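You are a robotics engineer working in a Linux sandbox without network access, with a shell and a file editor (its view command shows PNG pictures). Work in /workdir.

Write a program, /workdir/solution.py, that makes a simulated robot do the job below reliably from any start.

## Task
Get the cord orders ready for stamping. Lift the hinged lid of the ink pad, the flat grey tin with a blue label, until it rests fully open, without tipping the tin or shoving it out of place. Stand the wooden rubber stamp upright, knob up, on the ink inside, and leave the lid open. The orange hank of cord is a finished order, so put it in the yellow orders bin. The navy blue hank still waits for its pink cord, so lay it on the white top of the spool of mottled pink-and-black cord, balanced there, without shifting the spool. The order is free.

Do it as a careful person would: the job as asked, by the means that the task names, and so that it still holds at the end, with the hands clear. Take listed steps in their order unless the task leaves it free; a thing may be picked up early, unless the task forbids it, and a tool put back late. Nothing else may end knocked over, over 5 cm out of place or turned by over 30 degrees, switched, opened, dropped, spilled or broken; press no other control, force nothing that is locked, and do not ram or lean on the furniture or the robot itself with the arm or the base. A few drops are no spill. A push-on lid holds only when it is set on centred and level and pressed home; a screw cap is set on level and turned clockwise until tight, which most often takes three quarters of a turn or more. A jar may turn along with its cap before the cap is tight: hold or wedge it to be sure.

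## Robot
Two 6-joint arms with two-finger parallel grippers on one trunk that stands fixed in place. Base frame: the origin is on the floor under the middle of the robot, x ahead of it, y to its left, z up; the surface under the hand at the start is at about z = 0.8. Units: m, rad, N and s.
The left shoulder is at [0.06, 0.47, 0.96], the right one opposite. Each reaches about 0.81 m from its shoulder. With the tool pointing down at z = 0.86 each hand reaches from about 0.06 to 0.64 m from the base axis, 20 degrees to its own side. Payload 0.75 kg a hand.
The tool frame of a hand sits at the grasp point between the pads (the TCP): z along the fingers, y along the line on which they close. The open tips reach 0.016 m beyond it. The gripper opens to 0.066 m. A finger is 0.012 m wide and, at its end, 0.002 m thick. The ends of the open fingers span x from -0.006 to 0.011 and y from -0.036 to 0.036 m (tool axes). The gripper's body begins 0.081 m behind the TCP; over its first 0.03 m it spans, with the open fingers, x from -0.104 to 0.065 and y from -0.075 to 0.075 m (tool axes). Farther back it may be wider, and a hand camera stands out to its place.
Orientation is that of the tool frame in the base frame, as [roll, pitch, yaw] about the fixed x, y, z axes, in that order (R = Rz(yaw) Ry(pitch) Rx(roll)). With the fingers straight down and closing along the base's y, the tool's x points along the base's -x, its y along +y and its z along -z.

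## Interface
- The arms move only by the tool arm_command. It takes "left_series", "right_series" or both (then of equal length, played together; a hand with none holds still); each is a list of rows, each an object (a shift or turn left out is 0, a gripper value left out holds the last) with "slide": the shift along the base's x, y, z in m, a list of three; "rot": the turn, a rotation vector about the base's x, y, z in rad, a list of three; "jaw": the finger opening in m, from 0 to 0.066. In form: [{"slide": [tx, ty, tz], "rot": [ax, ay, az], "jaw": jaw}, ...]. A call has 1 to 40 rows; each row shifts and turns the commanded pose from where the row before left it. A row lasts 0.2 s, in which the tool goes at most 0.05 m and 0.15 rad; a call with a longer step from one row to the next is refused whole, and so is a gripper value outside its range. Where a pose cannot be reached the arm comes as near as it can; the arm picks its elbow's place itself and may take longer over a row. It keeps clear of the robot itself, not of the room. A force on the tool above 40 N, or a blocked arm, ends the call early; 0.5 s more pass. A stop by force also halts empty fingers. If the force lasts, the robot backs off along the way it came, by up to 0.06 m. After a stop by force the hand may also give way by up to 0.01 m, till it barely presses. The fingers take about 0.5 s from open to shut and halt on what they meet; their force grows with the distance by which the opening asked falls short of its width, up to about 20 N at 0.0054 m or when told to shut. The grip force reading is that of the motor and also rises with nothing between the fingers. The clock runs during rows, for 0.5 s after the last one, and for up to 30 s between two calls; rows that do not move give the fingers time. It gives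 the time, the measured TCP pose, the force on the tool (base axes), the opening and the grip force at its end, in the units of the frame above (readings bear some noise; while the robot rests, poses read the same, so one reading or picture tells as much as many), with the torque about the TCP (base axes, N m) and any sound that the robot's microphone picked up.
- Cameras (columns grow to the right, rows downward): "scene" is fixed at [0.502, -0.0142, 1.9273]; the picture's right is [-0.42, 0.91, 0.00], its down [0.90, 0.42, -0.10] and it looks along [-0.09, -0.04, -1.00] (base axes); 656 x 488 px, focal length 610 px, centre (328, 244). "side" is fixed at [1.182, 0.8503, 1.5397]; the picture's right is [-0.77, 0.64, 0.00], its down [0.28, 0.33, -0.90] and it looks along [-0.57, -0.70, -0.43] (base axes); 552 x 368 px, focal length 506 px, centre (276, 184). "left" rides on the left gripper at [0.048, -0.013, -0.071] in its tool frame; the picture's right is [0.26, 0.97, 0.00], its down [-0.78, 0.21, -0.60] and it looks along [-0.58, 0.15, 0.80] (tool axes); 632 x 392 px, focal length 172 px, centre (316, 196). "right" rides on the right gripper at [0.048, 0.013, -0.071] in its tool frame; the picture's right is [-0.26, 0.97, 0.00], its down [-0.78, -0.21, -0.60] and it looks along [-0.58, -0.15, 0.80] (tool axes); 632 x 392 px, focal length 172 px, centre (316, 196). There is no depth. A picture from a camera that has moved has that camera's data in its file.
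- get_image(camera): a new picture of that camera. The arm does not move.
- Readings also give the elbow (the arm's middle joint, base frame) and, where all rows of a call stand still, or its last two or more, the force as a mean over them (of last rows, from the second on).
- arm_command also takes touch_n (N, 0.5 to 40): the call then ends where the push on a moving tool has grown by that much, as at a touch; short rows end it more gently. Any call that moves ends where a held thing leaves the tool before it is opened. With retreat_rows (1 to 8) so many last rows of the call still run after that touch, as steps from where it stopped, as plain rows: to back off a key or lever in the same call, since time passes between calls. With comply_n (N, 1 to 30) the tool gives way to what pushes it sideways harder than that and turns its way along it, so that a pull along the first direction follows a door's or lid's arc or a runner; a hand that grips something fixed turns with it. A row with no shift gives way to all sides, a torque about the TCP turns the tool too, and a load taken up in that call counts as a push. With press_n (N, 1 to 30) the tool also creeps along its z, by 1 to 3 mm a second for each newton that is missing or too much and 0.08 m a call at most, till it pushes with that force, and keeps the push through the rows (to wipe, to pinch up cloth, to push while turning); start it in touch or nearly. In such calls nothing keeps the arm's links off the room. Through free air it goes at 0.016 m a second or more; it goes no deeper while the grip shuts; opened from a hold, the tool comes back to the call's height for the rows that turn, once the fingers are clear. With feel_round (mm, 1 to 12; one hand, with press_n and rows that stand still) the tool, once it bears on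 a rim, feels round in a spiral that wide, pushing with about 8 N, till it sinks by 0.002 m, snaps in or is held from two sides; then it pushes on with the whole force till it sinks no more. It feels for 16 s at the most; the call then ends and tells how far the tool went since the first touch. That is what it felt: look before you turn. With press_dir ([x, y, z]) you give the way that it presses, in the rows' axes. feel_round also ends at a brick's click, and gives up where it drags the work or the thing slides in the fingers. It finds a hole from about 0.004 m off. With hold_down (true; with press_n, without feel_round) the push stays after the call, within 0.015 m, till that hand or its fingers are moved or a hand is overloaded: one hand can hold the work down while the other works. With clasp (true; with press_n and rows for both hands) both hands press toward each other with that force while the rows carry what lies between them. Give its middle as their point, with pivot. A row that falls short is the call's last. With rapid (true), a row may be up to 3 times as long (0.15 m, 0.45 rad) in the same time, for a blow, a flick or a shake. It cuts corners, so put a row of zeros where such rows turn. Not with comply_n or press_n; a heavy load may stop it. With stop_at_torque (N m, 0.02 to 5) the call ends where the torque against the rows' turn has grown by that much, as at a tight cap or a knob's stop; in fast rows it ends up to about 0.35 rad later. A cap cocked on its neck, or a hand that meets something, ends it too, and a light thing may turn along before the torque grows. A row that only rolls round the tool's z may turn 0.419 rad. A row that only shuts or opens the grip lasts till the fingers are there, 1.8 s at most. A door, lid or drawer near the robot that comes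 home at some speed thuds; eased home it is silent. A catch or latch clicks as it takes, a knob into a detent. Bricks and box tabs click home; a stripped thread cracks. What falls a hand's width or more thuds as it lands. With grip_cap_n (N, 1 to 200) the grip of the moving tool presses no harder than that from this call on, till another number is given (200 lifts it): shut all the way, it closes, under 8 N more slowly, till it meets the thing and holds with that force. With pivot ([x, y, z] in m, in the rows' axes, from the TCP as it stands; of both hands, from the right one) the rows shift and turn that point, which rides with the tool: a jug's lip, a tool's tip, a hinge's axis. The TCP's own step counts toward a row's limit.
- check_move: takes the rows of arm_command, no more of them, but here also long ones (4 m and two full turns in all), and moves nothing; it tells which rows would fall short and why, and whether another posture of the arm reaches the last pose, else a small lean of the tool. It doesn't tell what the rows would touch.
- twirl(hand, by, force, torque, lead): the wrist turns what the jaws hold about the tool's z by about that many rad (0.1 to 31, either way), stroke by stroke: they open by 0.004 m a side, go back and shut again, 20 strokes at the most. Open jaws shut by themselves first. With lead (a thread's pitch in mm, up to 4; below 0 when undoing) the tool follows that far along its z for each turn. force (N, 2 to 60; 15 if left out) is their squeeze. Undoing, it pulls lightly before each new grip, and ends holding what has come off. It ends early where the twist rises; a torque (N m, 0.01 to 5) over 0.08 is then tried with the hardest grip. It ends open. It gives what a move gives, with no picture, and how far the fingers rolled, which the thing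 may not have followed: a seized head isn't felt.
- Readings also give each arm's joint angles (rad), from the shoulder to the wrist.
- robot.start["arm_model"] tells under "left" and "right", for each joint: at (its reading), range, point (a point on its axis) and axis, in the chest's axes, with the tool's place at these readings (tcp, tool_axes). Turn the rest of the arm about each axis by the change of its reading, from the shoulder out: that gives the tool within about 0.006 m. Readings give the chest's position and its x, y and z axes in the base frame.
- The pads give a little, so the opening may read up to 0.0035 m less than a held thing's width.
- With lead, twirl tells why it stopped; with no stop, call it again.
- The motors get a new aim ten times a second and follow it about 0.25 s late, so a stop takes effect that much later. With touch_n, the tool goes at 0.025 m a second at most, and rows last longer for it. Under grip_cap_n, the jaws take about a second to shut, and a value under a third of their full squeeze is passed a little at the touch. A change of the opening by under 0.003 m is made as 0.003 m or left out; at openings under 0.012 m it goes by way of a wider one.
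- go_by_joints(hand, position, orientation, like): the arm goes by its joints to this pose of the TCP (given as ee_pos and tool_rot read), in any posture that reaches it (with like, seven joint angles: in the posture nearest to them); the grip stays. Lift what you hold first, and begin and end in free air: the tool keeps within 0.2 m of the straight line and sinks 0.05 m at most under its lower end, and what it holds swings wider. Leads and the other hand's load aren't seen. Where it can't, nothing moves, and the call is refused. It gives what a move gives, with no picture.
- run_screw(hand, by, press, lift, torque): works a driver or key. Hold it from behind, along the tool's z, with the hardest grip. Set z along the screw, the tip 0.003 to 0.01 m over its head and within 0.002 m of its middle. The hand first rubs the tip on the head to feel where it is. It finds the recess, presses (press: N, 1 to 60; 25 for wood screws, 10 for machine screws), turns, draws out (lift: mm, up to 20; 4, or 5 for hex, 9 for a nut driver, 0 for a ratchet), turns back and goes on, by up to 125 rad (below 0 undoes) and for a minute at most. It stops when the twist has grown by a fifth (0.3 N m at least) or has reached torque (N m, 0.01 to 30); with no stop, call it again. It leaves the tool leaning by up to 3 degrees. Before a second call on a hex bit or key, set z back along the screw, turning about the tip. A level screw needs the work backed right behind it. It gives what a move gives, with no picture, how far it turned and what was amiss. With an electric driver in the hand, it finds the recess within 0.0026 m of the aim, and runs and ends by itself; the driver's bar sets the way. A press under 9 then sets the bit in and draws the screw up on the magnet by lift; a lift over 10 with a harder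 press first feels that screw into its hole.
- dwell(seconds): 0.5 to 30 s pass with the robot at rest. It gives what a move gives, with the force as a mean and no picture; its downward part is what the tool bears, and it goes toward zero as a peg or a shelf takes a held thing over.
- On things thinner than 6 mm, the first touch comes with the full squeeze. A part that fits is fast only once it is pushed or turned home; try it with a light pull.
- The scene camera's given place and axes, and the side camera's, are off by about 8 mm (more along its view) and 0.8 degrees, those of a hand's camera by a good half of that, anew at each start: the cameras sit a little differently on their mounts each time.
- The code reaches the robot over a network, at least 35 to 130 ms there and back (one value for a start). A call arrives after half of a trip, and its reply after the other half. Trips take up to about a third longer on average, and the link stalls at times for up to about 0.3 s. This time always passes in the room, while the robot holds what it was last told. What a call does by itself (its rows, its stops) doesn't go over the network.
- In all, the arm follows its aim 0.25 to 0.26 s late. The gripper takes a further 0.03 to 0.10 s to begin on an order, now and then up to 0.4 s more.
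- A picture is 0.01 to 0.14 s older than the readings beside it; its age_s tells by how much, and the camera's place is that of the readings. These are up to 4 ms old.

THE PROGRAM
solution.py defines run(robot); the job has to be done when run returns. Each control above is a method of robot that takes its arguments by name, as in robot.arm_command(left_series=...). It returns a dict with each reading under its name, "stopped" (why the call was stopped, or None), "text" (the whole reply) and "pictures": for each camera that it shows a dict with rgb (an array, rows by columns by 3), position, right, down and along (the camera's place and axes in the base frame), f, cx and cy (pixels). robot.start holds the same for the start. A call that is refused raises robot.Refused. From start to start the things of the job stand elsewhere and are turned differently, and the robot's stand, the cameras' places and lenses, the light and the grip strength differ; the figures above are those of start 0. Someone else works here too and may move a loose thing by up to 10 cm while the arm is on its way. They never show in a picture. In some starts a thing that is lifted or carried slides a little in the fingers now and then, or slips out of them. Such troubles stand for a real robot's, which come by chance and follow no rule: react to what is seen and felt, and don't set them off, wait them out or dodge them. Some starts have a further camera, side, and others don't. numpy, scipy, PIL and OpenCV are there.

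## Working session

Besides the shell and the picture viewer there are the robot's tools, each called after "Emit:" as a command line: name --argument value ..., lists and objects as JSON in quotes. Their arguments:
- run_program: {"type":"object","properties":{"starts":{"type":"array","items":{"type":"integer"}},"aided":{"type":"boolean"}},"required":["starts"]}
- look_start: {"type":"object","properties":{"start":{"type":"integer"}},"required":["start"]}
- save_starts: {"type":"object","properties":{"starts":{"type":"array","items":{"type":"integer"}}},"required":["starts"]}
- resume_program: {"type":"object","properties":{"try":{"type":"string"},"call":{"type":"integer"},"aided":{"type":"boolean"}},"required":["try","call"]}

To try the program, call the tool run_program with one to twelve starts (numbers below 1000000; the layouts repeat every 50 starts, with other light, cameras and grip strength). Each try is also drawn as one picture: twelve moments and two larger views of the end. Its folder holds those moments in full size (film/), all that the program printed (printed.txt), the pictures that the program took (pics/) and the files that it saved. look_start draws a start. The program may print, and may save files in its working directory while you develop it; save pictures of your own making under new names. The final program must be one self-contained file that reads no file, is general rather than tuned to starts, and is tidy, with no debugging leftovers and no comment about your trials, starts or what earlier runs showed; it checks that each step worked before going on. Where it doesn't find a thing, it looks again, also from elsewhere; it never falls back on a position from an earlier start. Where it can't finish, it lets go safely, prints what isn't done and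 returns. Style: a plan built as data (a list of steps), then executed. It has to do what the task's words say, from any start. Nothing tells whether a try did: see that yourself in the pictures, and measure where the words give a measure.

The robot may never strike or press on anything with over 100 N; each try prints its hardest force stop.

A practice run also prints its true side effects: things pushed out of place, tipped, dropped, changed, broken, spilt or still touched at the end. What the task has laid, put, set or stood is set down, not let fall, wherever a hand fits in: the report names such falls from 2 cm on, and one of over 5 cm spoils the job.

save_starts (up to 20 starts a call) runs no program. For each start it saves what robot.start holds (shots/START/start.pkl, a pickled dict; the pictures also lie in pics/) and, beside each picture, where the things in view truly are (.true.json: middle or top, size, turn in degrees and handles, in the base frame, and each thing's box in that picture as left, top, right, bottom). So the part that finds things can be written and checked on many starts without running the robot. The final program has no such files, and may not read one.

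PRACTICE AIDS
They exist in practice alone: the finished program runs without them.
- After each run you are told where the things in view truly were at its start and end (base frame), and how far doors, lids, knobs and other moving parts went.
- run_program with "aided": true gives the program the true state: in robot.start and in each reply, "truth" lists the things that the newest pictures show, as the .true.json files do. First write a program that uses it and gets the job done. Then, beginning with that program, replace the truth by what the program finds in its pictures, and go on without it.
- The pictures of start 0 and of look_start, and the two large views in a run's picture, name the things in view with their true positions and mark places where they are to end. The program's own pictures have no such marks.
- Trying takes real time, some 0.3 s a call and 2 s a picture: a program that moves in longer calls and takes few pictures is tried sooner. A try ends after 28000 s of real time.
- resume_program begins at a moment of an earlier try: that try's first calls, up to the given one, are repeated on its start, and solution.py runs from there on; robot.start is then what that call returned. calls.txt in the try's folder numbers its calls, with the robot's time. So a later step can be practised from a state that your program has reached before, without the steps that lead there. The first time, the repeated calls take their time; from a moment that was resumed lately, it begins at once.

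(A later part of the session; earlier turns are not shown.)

View /workdir/runs/044_start327/film.png

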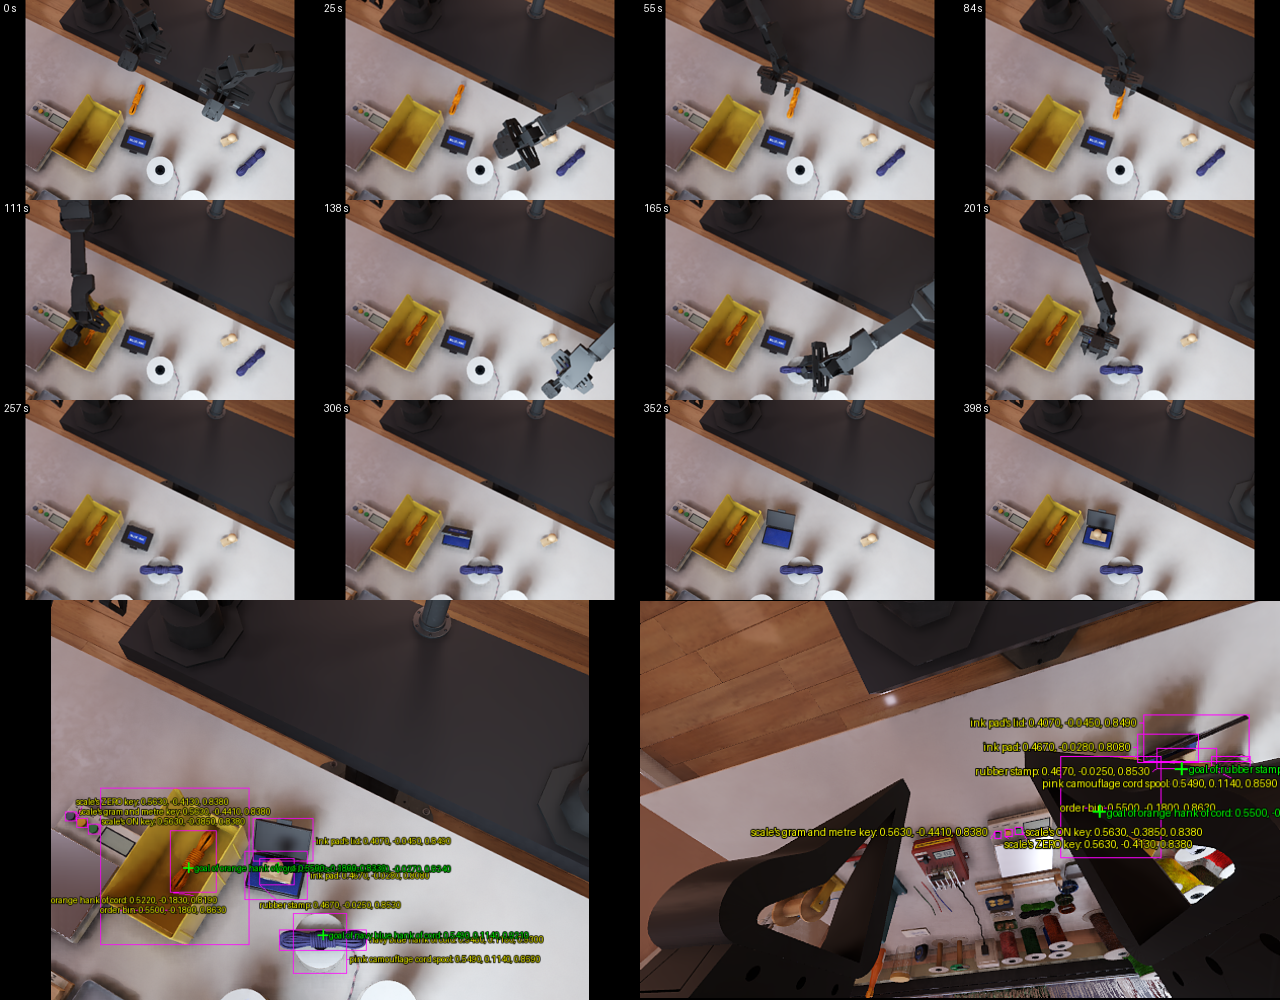

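View /workdir/runs/044_start340/film.png

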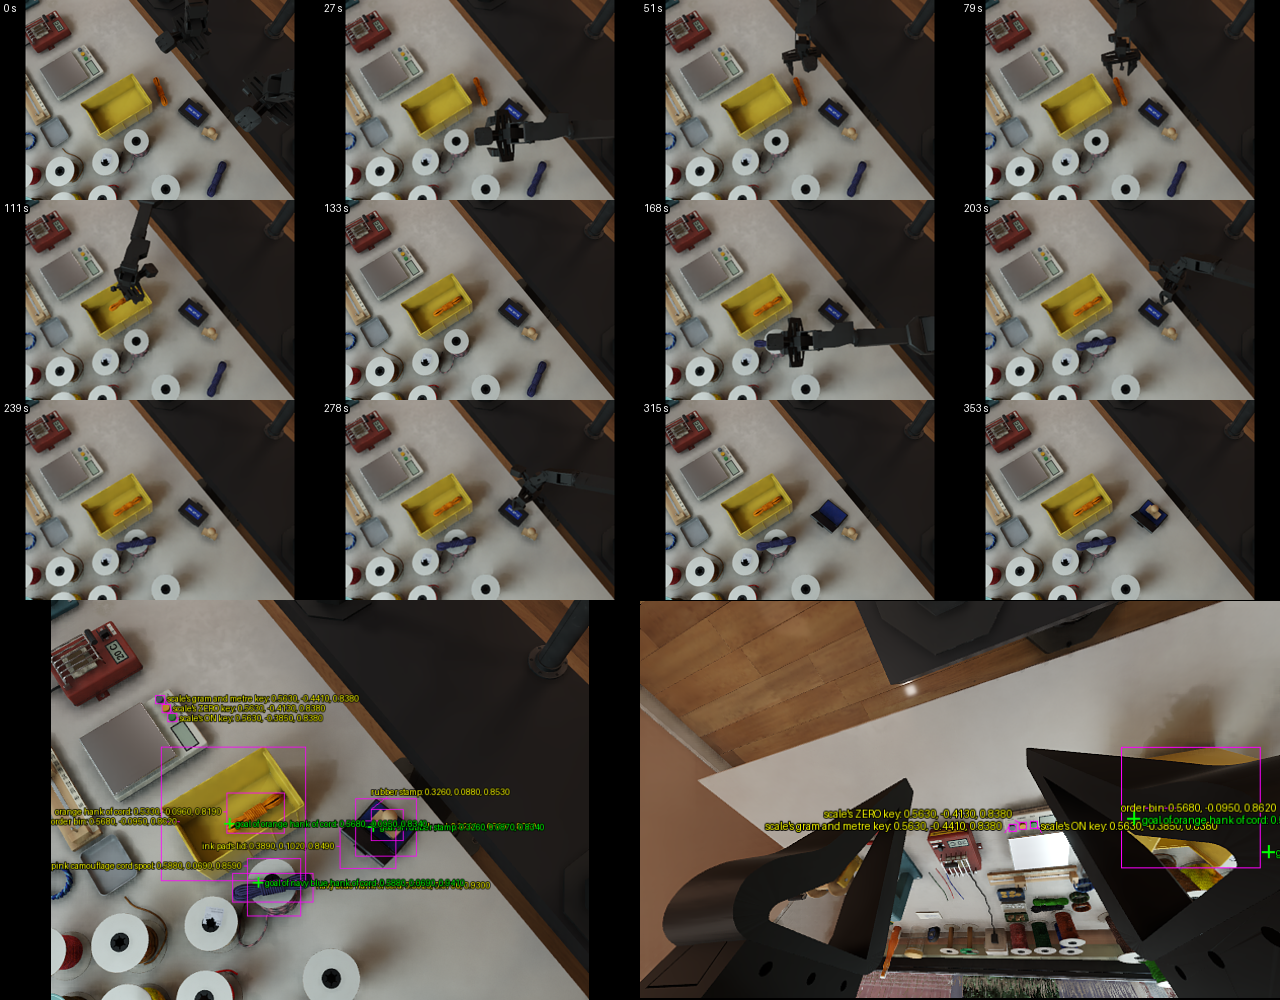

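Emit:
run_program --starts '[400,402,403,404,406,407,408,409,410,411,413,414]'

```text
start 400: the program ran to its end; ended at 311 s after 156 calls; force stops 0; side effects: none; picture: runs/045_start400/film.png
truly, at the start (base frame, m): ink pad's lid middle [0.343, 0.091, 0.818], turned to -0.0 degrees (shut 0.0, open 130.0); rubber stamp middle [0.469, 0.25, 0.839], turned 72.0 degrees; ink pad middle [0.343, 0.096, 0.808], turned -5.0 degrees; orange hank of cord middle [0.519, -0.055, 0.815], turned -12.0 degrees; order bin middle [0.591, -0.221, 0.862], turned 97.0 degrees; navy blue hank of cord middle [0.4, 0.266, 0.815], turned 85.0 degrees; pink camouflage cord spool middle [0.639, 0.081, 0.859], turned -103.0 degrees
truly, at the end (base frame, m): ink pad's lid middle [0.397, 0.229, 0.849], turned to 130.0 degrees (shut 0.0, open 130.0); rubber stamp middle [0.39, 0.166, 0.853], turned -9.0 degrees; ink pad middle [0.389, 0.167, 0.808], turned -7.0 degrees; orange hank of cord middle [0.564, -0.229, 0.819], turned 10.0 degrees; order bin middle [0.591, -0.221, 0.863], turned 97.0 degrees; navy blue hank of cord middle [0.64, 0.079, 0.93], turned 140.0 degrees; pink camouflage cord spool middle [0.639, 0.081, 0.859], turned -103.0 degrees
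truly, parts that move: ink pad's lid turns from 0 (shut) to 130 (open) degrees: -0 at the start, -0 to 130 on the way, 130 at the end; scale's ON key slides from 0 (shut) to 4 (open) mm: -0 at the start, -0 to -0 on the way, -0 at the end; scale's ZERO key slides from 0 (shut) to 4 (open) mm: -0 at the start, -0 to -0 on the way, -0 at the end; scale pan slides from -2 (shut) to 8 (open) mm: -0 at the start, -0 to -0 on the way, -0 at the end; scale's gram and metre key slides from 0 (shut) to 4 (open) mm: -0 at the start, -0 to -0 on the way, -0 at the end
Setback: the tin is not where it was seen
All done.

start 402: the program ran to its end; ended at 307 s after 162 calls; force stops 0; side effects: none; picture: runs/045_start402/film.png
truly, at the start (base frame, m): ink pad's lid middle [0.302, 0.12, 0.818], turned to -0.0 degrees (shut 0.0, open 130.0); rubber stamp middle [0.411, 0.128, 0.839], turned 118.0 degrees; ink pad middle [0.297, 0.12, 0.808], turned 86.0 degrees; orange hank of cord middle [0.326, -0.109, 0.815], turned -84.0 degrees; order bin middle [0.535, -0.163, 0.862], turned 87.0 degrees; navy blue hank of cord middle [0.371, 0.338, 0.815], turned -70.0 degrees; pink camouflage cord spool middle [0.584, 0.137, 0.859], turned 93.0 degrees; white cord spool middle [0.597, 0.266, 0.856], turned -90.0 degrees; pink camouflage cord end middle [0.531, 0.156, 0.804]; scale's gram and metre key middle [0.563, -0.441, 0.838], slid to -0.0 (shut 0.0, open 0.004); scale's ZERO key middle [0.563, -0.413, 0.838], slid to -0.0 (shut 0.0, open 0.004); scale's ON key middle [0.563, -0.385, 0.838], slid to -0.0 (shut 0.0, open 0.004)
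truly, at the end (base frame, m): ink pad's lid middle [0.209, 0.196, 0.849], turned to 130.0 degrees (shut 0.0, open 130.0); rubber stamp middle [0.274, 0.191, 0.853], turned -96.0 degrees; ink pad middle [0.271, 0.19, 0.808], turned 84.0 degrees; orange hank of cord middle [0.51, -0.168, 0.819], turned -2.0 degrees; order bin middle [0.535, -0.163, 0.863], turned 87.0 degrees; navy blue hank of cord middle [0.583, 0.142, 0.93], turned 171.0 degrees; pink camouflage cord spool middle [0.584, 0.137, 0.859], turned 93.0 degrees; scale's gram and metre key middle [0.563, -0.441, 0.838], slid to -0.0 (shut 0.0, open 0.004); scale's ZERO key middle [0.563, -0.413, 0.838], slid to -0.0 (shut 0.0, open 0.004); scale's ON key middle [0.563, -0.385, 0.838], slid to -0.0 (shut 0.0, open 0.004)
truly, parts that move: ink pad's lid turns from 0 (shut) to 130 (open) degrees: -0 at the start, -0 to 130 on the way, 130 at the end; scale's gram and metre key slides from 0 (shut) to 4 (open) mm: -0 at the start, -0 to -0 on the way, -0 at the end; scale's ZERO key slides from 0 (shut) to 4 (open) mm: -0 at the start, -0 to -0 on the way, -0 at the end; scale's ON key slides from 0 (shut) to 4 (open) mm: -0 at the start, -0 to -0 on the way, -0 at the end; sealer's switch slides from 0 (shut) to 16 (open) mm: 0 at the start, 0 to 0 on the way, 0 at the end; scale pan slides from -2 (shut) to 8 (open) mm: -0 at the start, -0 to -0 on the way, -0 at the end
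Setback: the tin is not where it was seen
All done.

start 403: the program ran to its end; ended at 230 s after 117 calls; force stops 0; side effects: none; picture: runs/045_start403/film.png
truly, at the start (base frame, m): ink pad's lid middle [0.277, 0.054, 0.818], turned to -0.0 degrees (shut 0.0, open 130.0); rubber stamp middle [0.46, 0.209, 0.839], turned 56.0 degrees; ink pad middle [0.275, 0.049, 0.808], turned 162.0 degrees; orange hank of cord middle [0.354, -0.197, 0.815], turned -91.0 degrees; order bin middle [0.545, -0.228, 0.862], turned -86.0 degrees; navy blue hank of cord middle [0.306, 0.251, 0.815], turned 77.0 degrees; pink camouflage cord spool middle [0.569, -0.027, 0.859], turned 78.0 degrees; white cord spool middle [0.597, 0.216, 0.856], turned -90.0 degrees; pink camouflage cord end middle [0.523, 0.006, 0.804]
truly, at the end (base frame, m): ink pad's lid middle [0.255, -0.012, 0.849], turned to 130.0 degrees (shut 0.0, open 130.0); rubber stamp middle [0.274, 0.049, 0.853], turned -16.0 degrees; ink pad middle [0.275, 0.048, 0.808], turned 162.0 degrees; orange hank of cord middle [0.538, -0.232, 0.819], turned -176.0 degrees; order bin middle [0.545, -0.228, 0.863], turned -86.0 degrees; navy blue hank of cord middle [0.57, -0.028, 0.93], turned -52.0 degrees; pink camouflage cord spool middle [0.569, -0.028, 0.859], turned 78.0 degrees; scale's ZERO key middle [0.563, -0.463, 0.838], slid to -0.0 (shut 0.0, open 0.004); scale's gram and metre key middle [0.563, -0.491, 0.838], slid to -0.0 (shut 0.0, open 0.004); scale's ON key middle [0.563, -0.435, 0.838], slid to -0.0 (shut 0.0, open 0.004)
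truly, parts that move: ink pad's lid turns from 0 (shut) to 130 (open) degrees: -0 at the start, -0 to 130 on the way, 130 at the end; scale's ZERO key slides from 0 (shut) to 4 (open) mm: -0 at the start, -0 to -0 on the way, -0 at the end; scale's gram and metre key slides from 0 (shut) to 4 (open) mm: -0 at the start, -0 to -0 on the way, -0 at the end; scale's ON key slides from 0 (shut) to 4 (open) mm: -0 at the start, -0 to -0 on the way, -0 at the end; scale pan slides from -2 (shut) to 8 (open) mm: -0 at the start, -0 to -0 on the way, -0 at the end
All done.

start 404: the program ran to its end; ended at 269 s after 139 calls; force stops 0; side effects: none; picture: runs/045_start404/film.png
truly, at the start (base frame, m): ink pad's lid middle [0.418, 0.005, 0.818], turned to -0.0 degrees (shut 0.0, open 130.0); rubber stamp middle [0.357, 0.126, 0.839], turned -113.0 degrees; ink pad middle [0.423, 0.003, 0.808], turned -110.0 degrees; orange hank of cord middle [0.292, -0.086, 0.815], turned -120.0 degrees; order bin middle [0.552, -0.261, 0.862], turned 95.0 degrees; navy blue hank of cord middle [0.464, 0.322, 0.815], turned -160.0 degrees; pink camouflage cord spool middle [0.55, -0.087, 0.859], turned -177.0 degrees; pink camouflage cord end middle [0.531, -0.14, 0.804]; white cord spool middle [0.597, 0.166, 0.856], turned -90.0 degrees
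truly, at the end (base frame, m): ink pad's lid middle [0.537, 0.021, 0.849], turned to 130.0 degrees (shut 0.0, open 130.0); rubber stamp middle [0.472, 0.046, 0.853], turned -110.0 degrees; ink pad middle [0.478, 0.043, 0.808], turned -110.0 degrees; orange hank of cord middle [0.539, -0.264, 0.819], turned -177.0 degrees; order bin middle [0.552, -0.261, 0.863], turned 95.0 degrees; navy blue hank of cord middle [0.551, -0.092, 0.93], turned 132.0 degrees; pink camouflage cord spool middle [0.552, -0.09, 0.859], turned -176.0 degrees; scale's ON key middle [0.563, -0.485, 0.838], slid to -0.0 (shut 0.0, open 0.004); scale's ZERO key middle [0.563, -0.513, 0.838], slid to -0.0 (shut 0.0, open 0.004); scale's gram and metre key middle [0.563, -0.541, 0.838], slid to -0.0 (shut 0.0, open 0.004)
truly, parts that move: ink pad's lid turns from 0 (shut) to 130 (open) degrees: -0 at the start, -0 to 130 on the way, 130 at the end; scale's ON key slides from 0 (shut) to 4 (open) mm: -0 at the start, -0 to -0 on the way, -0 at the end; scale's ZERO key slides from 0 (shut) to 4 (open) mm: -0 at the start, -0 to -0 on the way, -0 at the end; scale's gram and metre key slides from 0 (shut) to 4 (open) mm: -0 at the start, -0 to -0 on the way, -0 at the end; scale pan slides from -2 (shut) to 8 (open) mm: -0 at the start, -0 to -0 on the way, -0 at the end
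Setback: the tin is not where it was seen
All done.

start 406: the program ran to its end; ended at 317 s after 172 calls; force stops 0; side effects: none; picture: runs/045_start406/film.png
truly, at the start (base frame, m): ink pad's lid middle [0.448, 0.103, 0.818], turned to -0.0 degrees (shut 0.0, open 130.0); rubber stamp middle [0.33, 0.141, 0.839], turned -8.0 degrees; ink pad middle [0.443, 0.104, 0.808], turned 76.0 degrees; orange hank of cord middle [0.357, -0.054, 0.815], turned -110.0 degrees; order bin middle [0.628, -0.194, 0.862], turned -57.0 degrees; navy blue hank of cord middle [0.383, 0.276, 0.815], turned -103.0 degrees; pink camouflage cord spool middle [0.592, 0.024, 0.859], turned 18.0 degrees; white cord spool middle [0.597, 0.216, 0.856], turned -90.0 degrees; pink camouflage cord end middle [0.597, 0.08, 0.804]
truly, at the end (base frame, m): ink pad's lid middle [0.377, 0.119, 0.849], turned to 130.0 degrees (shut 0.0, open 130.0); rubber stamp middle [0.442, 0.102, 0.853], turned 79.0 degrees; ink pad middle [0.439, 0.106, 0.808], turned 78.0 degrees; orange hank of cord middle [0.624, -0.197, 0.819], turned -145.0 degrees; order bin middle [0.628, -0.194, 0.863], turned -57.0 degrees; navy blue hank of cord middle [0.593, 0.024, 0.93], turned -37.0 degrees; pink camouflage cord spool middle [0.592, 0.024, 0.859], turned 18.0 degrees; scale's ZERO key middle [0.563, -0.463, 0.838], slid to -0.0 (shut 0.0, open 0.004); scale's gram and metre key middle [0.563, -0.491, 0.838], slid to -0.0 (shut 0.0, open 0.004); scale's ON key middle [0.563, -0.435, 0.838], slid to -0.0 (shut 0.0, open 0.004)
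truly, parts that move: ink pad's lid turns from 0 (shut) to 130 (open) degrees: -0 at the start, -0 to 130 on the way, 130 at the end; scale's ZERO key slides from 0 (shut) to 4 (open) mm: -0 at the start, -0 to -0 on the way, -0 at the end; scale's gram and metre key slides from 0 (shut) to 4 (open) mm: -0 at the start, -0 to -0 on the way, -0 at the end; scale's ON key slides from 0 (shut) to 4 (open) mm: -0 at the start, -0 to -0 on the way, -0 at the end; scale pan slides from -2 (shut) to 8 (open) mm: -0 at the start, -0 to -0 on the way, -0 at the end
All done.

start 407: the program ran to its end; ended at 227 s after 110 calls; force stops 0; side effects: none; picture: runs/045_start407/film.png
truly, at the start (base frame, m): ink pad's lid middle [0.294, 0.002, 0.818], turned to -0.0 degrees (shut 0.0, open 130.0); rubber stamp middle [0.5, 0.177, 0.839], turned -15.0 degrees; ink pad middle [0.299, 0.004, 0.808], turned -70.0 degrees; orange hank of cord middle [0.457, -0.141, 0.815], turned 175.0 degrees; order bin middle [0.55, -0.28, 0.862], turned -90.0 degrees; navy blue hank of cord middle [0.359, 0.236, 0.815], turned -143.0 degrees; pink camouflage cord spool middle [0.579, 0.038, 0.859], turned -51.0 degrees; white cord spool middle [0.597, 0.166, 0.856], turned -90.0 degrees
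truly, at the end (base frame, m): ink pad's lid middle [0.36, 0.026, 0.849], turned to 130.0 degrees (shut 0.0, open 130.0); rubber stamp middle [0.297, 0.005, 0.853], turned -69.0 degrees; ink pad middle [0.301, 0.004, 0.808], turned -70.0 degrees; orange hank of cord middle [0.546, -0.281, 0.819], turned -178.0 degrees; order bin middle [0.55, -0.28, 0.863], turned -90.0 degrees; navy blue hank of cord middle [0.578, 0.04, 0.93], turned 137.0 degrees; pink camouflage cord spool middle [0.579, 0.038, 0.859], turned -51.0 degrees; scale's ON key middle [0.563, -0.485, 0.838], slid to -0.0 (shut 0.0, open 0.004); scale's ZERO key middle [0.563, -0.513, 0.838], slid to -0.0 (shut 0.0, open 0.004); scale's gram and metre key middle [0.563, -0.541, 0.838], slid to -0.0 (shut 0.0, open 0.004)
truly, parts that move: ink pad's lid turns from 0 (shut) to 130 (open) degrees: -0 at the start, -0 to 130 on the way, 130 at the end; scale's ON key slides from 0 (shut) to 4 (open) mm: -0 at the start, -0 to -0 on the way, -0 at the end; scale's ZERO key slides from 0 (shut) to 4 (open) mm: -0 at the start, -0 to -0 on the way, -0 at the end; scale's gram and metre key slides from 0 (shut) to 4 (open) mm: -0 at the start, -0 to -0 on the way, -0 at the end; scale pan slides from -2 (shut) to 8 (open) mm: -0 at the start, -0 to -0 on the way, -0 at the end
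All done.

start 408: the program ran to its end; ended at 275 s after 137 calls; force stops 0; side effects: none; picture: runs/045_start408/film.png
truly, at the start (base frame, m): ink pad's lid middle [0.366, 0.097, 0.818], turned to -0.0 degrees (shut 0.0, open 130.0); rubber stamp middle [0.49, 0.245, 0.839], turned -65.0 degrees; ink pad middle [0.361, 0.097, 0.808], turned 100.0 degrees; orange hank of cord middle [0.304, -0.109, 0.815], turned 150.0 degrees; order bin middle [0.608, -0.109, 0.862], turned 100.0 degrees; navy blue hank of cord middle [0.457, 0.368, 0.815], turned 8.0 degrees; pink camouflage cord spool middle [0.561, 0.093, 0.859], turned 138.0 degrees; pink camouflage cord end middle [0.51, 0.069, 0.804]; white cord spool middle [0.597, 0.266, 0.856], turned -90.0 degrees
truly, at the end (base frame, m): ink pad's lid middle [0.298, 0.086, 0.849], turned to 130.0 degrees (shut 0.0, open 130.0); rubber stamp middle [0.359, 0.097, 0.853], turned -81.0 degrees; ink pad middle [0.36, 0.096, 0.808], turned 100.0 degrees; orange hank of cord middle [0.564, -0.114, 0.819], turned 9.0 degrees; order bin middle [0.608, -0.109, 0.862], turned 100.0 degrees; navy blue hank of cord middle [0.565, 0.091, 0.93], turned -45.0 degrees; pink camouflage cord spool middle [0.561, 0.093, 0.859], turned 138.0 degrees; scale's gram and metre key middle [0.563, -0.441, 0.838], slid to -0.0 (shut 0.0, open 0.004); scale's ZERO key middle [0.563, -0.413, 0.838], slid to -0.0 (shut 0.0, open 0.004); scale's ON key middle [0.563, -0.385, 0.838], slid to -0.0 (shut 0.0, open 0.004)
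truly, parts that move: ink pad's lid turns from 0 (shut) to 130 (open) degrees: -0 at the start, -0 to 130 on the way, 130 at the end; scale's gram and metre key slides from 0 (shut) to 4 (open) mm: -0 at the start, -0 to -0 on the way, -0 at the end; scale's ZERO key slides from 0 (shut) to 4 (open) mm: -0 at the start, -0 to -0 on the way, -0 at the end; scale's ON key slides from 0 (shut) to 4 (open) mm: -0 at the start, -0 to -0 on the way, -0 at the end; scale pan slides from -2 (shut) to 8 (open) mm: -0 at the start, -0 to -0 on the way, -0 at the end
Setback: the orange may have been moved
All done.

start 409: the program ran to its end; ended at 232 s after 133 calls; force stops 0; side effects: none; picture: runs/045_start409/film.png
truly, at the start (base frame, m): ink pad's lid middle [0.31, 0.064, 0.818], turned to -0.0 degrees (shut 0.0, open 130.0); rubber stamp middle [0.313, 0.236, 0.839], turned 96.0 degrees; ink pad middle [0.305, 0.062, 0.808], turned 116.0 degrees; orange hank of cord middle [0.309, -0.049, 0.815], turned 169.0 degrees; order bin middle [0.587, -0.141, 0.862], turned 177.0 degrees; navy blue hank of cord middle [0.436, 0.242, 0.815], turned 160.0 degrees; pink camouflage cord spool middle [0.587, 0.138, 0.859], turned 62.0 degrees; white cord spool middle [0.597, 0.266, 0.856], turned -90.0 degrees; pink camouflage cord end middle [0.544, 0.169, 0.804]
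truly, at the end (base frame, m): ink pad's lid middle [0.246, 0.033, 0.849], turned to 130.0 degrees (shut 0.0, open 130.0); rubber stamp middle [0.304, 0.067, 0.853], turned 117.0 degrees; ink pad middle [0.302, 0.061, 0.808], turned 117.0 degrees; orange hank of cord middle [0.585, -0.178, 0.819], turned 88.0 degrees; order bin middle [0.587, -0.141, 0.863], turned 177.0 degrees; navy blue hank of cord middle [0.583, 0.139, 0.93], turned 153.0 degrees; pink camouflage cord spool middle [0.587, 0.137, 0.859], turned 62.0 degrees; scale's gram and metre key middle [0.563, -0.441, 0.838], slid to -0.0 (shut 0.0, open 0.004); scale's ZERO key middle [0.563, -0.413, 0.838], slid to -0.0 (shut 0.0, open 0.004); scale's ON key middle [0.563, -0.385, 0.838], slid to -0.0 (shut 0.0, open 0.004)
truly, parts that move: ink pad's lid turns from 0 (shut) to 130 (open) degrees: -0 at the start, -0 to 130 on the way, 130 at the end; scale's gram and metre key slides from 0 (shut) to 4 (open) mm: -0 at the start, -0 to -0 on the way, -0 at the end; scale's ZERO key slides from 0 (shut) to 4 (open) mm: -0 at the start, -0 to -0 on the way, -0 at the end; scale's ON key slides from 0 (shut) to 4 (open) mm: -0 at the start, -0 to -0 on the way, -0 at the end; scale pan slides from -2 (shut) to 8 (open) mm: -0 at the start, -0 to -0 on the way, -0 at the end
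All done.

start 410: the program ran to its end; ended at 350 s after 179 calls; force stops 0; side effects: none; picture: runs/045_start410/film.png
truly, at the start (base frame, m): ink pad's lid middle [0.454, 0.1, 0.818], turned to -0.0 degrees (shut 0.0, open 130.0); rubber stamp middle [0.401, 0.192, 0.839], turned -2.0 degrees; ink pad middle [0.449, 0.098, 0.808], turned 105.0 degrees; orange hank of cord middle [0.434, -0.018, 0.815], turned 20.0 degrees; order bin middle [0.631, -0.173, 0.862], turned -99.0 degrees; navy blue hank of cord middle [0.371, 0.365, 0.815], turned -44.0 degrees; pink camouflage cord spool middle [0.6, 0.06, 0.859], turned -34.0 degrees; white cord spool middle [0.647, 0.266, 0.856], turned -90.0 degrees
truly, at the end (base frame, m): ink pad's lid middle [0.382, 0.08, 0.849], turned to 130.0 degrees (shut 0.0, open 130.0); rubber stamp middle [0.444, 0.095, 0.853], turned -75.0 degrees; ink pad middle [0.443, 0.097, 0.808], turned 106.0 degrees; orange hank of cord middle [0.587, -0.192, 0.819], turned -9.0 degrees; order bin middle [0.634, -0.172, 0.863], turned -99.0 degrees; navy blue hank of cord middle [0.598, 0.065, 0.93], turned -54.0 degrees; pink camouflage cord spool middle [0.598, 0.061, 0.859], turned -32.0 degrees
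truly, parts that move: ink pad's lid turns from 0 (shut) to 130 (open) degrees: -0 at the start, -0 to 130 on the way, 130 at the end; scale's ON key slides from 0 (shut) to 4 (open) mm: -0 at the start, -0 to -0 on the way, -0 at the end; scale's ZERO key slides from 0 (shut) to 4 (open) mm: -0 at the start, -0 to -0 on the way, -0 at the end; scale pan slides from -2 (shut) to 8 (open) mm: -0 at the start, -0 to -0 on the way, -0 at the end; scale's gram and metre key slides from 0 (shut) to 4 (open) mm: -0 at the start, -0 to -0 on the way, -0 at the end
Setback: the navy may have been moved
All done.

start 411: the program ran to its end; ended at 238 s after 119 calls; force stops 0; side effects: none; picture: runs/045_start411/film.png
truly, at the start (base frame, m): ink pad's lid middle [0.303, 0.037, 0.818], turned to -0.0 degrees (shut 0.0, open 130.0); rubber stamp middle [0.424, 0.122, 0.839], turned 96.0 degrees; ink pad middle [0.308, 0.035, 0.808], turned -115.0 degrees; orange hank of cord middle [0.34, -0.102, 0.815], turned 17.0 degrees; order bin middle [0.58, -0.252, 0.862], turned -2.0 degrees; navy blue hank of cord middle [0.393, 0.335, 0.815], turned 56.0 degrees; pink camouflage cord spool middle [0.573, -0.011, 0.859], turned 173.0 degrees; white cord spool middle [0.597, 0.166, 0.856], turned -90.0 degrees; pink camouflage cord end middle [0.545, -0.06, 0.804]
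truly, at the end (base frame, m): ink pad's lid middle [0.366, 0.008, 0.849], turned to 130.0 degrees (shut 0.0, open 130.0); rubber stamp middle [0.302, 0.043, 0.853], turned 65.0 degrees; ink pad middle [0.309, 0.035, 0.808], turned -115.0 degrees; orange hank of cord middle [0.581, -0.279, 0.819], turned -93.0 degrees; order bin middle [0.58, -0.252, 0.863], turned -2.0 degrees; navy blue hank of cord middle [0.572, -0.01, 0.93], turned -41.0 degrees; pink camouflage cord spool middle [0.573, -0.011, 0.859], turned 173.0 degrees; scale's ON key middle [0.563, -0.485, 0.838], slid to -0.0 (shut 0.0, open 0.004); scale's ZERO key middle [0.563, -0.513, 0.838], slid to -0.0 (shut 0.0, open 0.004); scale's gram and metre key middle [0.563, -0.541, 0.838], slid to -0.0 (shut 0.0, open 0.004)
truly, parts that move: ink pad's lid turns from 0 (shut) to 130 (open) degrees: -0 at the start, -0 to 130 on the way, 130 at the end; scale's ON key slides from 0 (shut) to 4 (open) mm: -0 at the start, -0 to -0 on the way, -0 at the end; scale's ZERO key slides from 0 (shut) to 4 (open) mm: -0 at the start, -0 to -0 on the way, -0 at the end; scale's gram and metre key slides from 0 (shut) to 4 (open) mm: -0 at the start, -0 to -0 on the way, -0 at the end; scale pan slides from -2 (shut) to 8 (open) mm: -0 at the start, -0 to -0 on the way, -0 at the end
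All done.

start 413: the program ran to its end; ended at 307 s after 161 calls; force stops 0; side effects: none; picture: runs/045_start413/film.png
truly, at the start (base frame, m): ink pad's lid middle [0.34, 0.014, 0.818], turned to -0.0 degrees (shut 0.0, open 130.0); rubber stamp middle [0.365, 0.312, 0.839], turned -180.0 degrees; ink pad middle [0.338, 0.019, 0.808], turned 24.0 degrees; orange hank of cord middle [0.285, -0.094, 0.815], turned 18.0 degrees; order bin middle [0.55, -0.23, 0.862], turned -90.0 degrees; navy blue hank of cord middle [0.476, 0.357, 0.815], turned -95.0 degrees; pink camouflage cord spool middle [0.547, 0.022, 0.859], turned 22.0 degrees; white cord spool middle [0.597, 0.216, 0.856], turned -90.0 degrees; pink camouflage cord end middle [0.549, 0.078, 0.804]
truly, at the end (base frame, m): ink pad's lid middle [0.38, 0.059, 0.849], turned to 130.0 degrees (shut 0.0, open 130.0); rubber stamp middle [0.404, 0.004, 0.853], turned -155.0 degrees; ink pad middle [0.403, 0.001, 0.808], turned 21.0 degrees; orange hank of cord middle [0.544, -0.231, 0.819], turned 1.0 degrees; order bin middle [0.55, -0.23, 0.863], turned -90.0 degrees; navy blue hank of cord middle [0.545, 0.021, 0.93], turned -48.0 degrees; pink camouflage cord spool middle [0.547, 0.022, 0.859], turned 22.0 degrees; scale's ZERO key middle [0.563, -0.463, 0.838], slid to -0.0 (shut 0.0, open 0.004); scale's gram and metre key middle [0.563, -0.491, 0.838], slid to -0.0 (shut 0.0, open 0.004); scale's ON key middle [0.563, -0.435, 0.838], slid to -0.0 (shut 0.0, open 0.004)
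truly, parts that move: ink pad's lid turns from 0 (shut) to 130 (open) degrees: -0 at the start, -0 to 130 on the way, 130 at the end; scale's ZERO key slides from 0 (shut) to 4 (open) mm: -0 at the start, -0 to -0 on the way, -0 at the end; scale's gram and metre key slides from 0 (shut) to 4 (open) mm: -0 at the start, -0 to -0 on the way, -0 at the end; scale's ON key slides from 0 (shut) to 4 (open) mm: -0 at the start, -0 to -0 on the way, -0 at the end; scale pan slides from -2 (shut) to 8 (open) mm: -0 at the start, -0 to -0 on the way, -0 at the end
Setback: the tin is not where it was seen
All done.

start 414: the program ran to its end; ended at 260 s after 136 calls; force stops 0; side effects: none; picture: runs/045_start414/film.png
truly, at the start (base frame, m): ink pad's lid middle [0.396, -0.013, 0.818], turned to -0.0 degrees (shut 0.0, open 130.0); rubber stamp middle [0.44, 0.164, 0.839], turned -88.0 degrees; ink pad middle [0.395, -0.008, 0.808], turned 13.0 degrees; orange hank of cord middle [0.399, -0.187, 0.815], turned -116.0 degrees; order bin middle [0.621, -0.236, 0.862], turned -94.0 degrees; navy blue hank of cord middle [0.472, 0.39, 0.815], turned -20.0 degrees; pink camouflage cord spool middle [0.561, 0.081, 0.859], turned 115.0 degrees; pink camouflage cord end middle [0.505, 0.08, 0.804]; white cord spool middle [0.597, 0.216, 0.856], turned -90.0 degrees
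truly, at the end (base frame, m): ink pad's lid middle [0.38, 0.054, 0.849], turned to 130.0 degrees (shut 0.0, open 130.0); rubber stamp middle [0.391, -0.008, 0.853], turned -167.0 degrees; ink pad middle [0.394, -0.008, 0.808], turned 13.0 degrees; orange hank of cord middle [0.597, -0.232, 0.819], turned 174.0 degrees; order bin middle [0.622, -0.234, 0.863], turned -94.0 degrees; navy blue hank of cord middle [0.556, 0.079, 0.93], turned 121.0 degrees; pink camouflage cord spool middle [0.561, 0.081, 0.859], turned 115.0 degrees; scale's ZERO key middle [0.563, -0.463, 0.838], slid to -0.0 (shut 0.0, open 0.004); scale's gram and metre key middle [0.563, -0.491, 0.838], slid to -0.0 (shut 0.0, open 0.004); scale's ON key middle [0.563, -0.435, 0.838], slid to -0.0 (shut 0.0, open 0.004)
truly, parts that move: ink pad's lid turns from 0 (shut) to 130 (open) degrees: -0 at the start, -0 to 130 on the way, 130 at the end; scale's ON key slides from 0 (shut) to 4 (open) mm: -0 at the start, -0 to -0 on the way, -0 at the end; scale's ZERO key slides from 0 (shut) to 4 (open) mm: -0 at the start, -0 to -0 on the way, -0 at the end; scale's gram and metre key slides from 0 (shut) to 4 (open) mm: -0 at the start, -0 to -0 on the way, -0 at the end; scale pan slides from -2 (shut) to 8 (open) mm: -0 at the start, -0 to -0 on the way, -0 at the end
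Setback: the orange may have been moved
All done.
```

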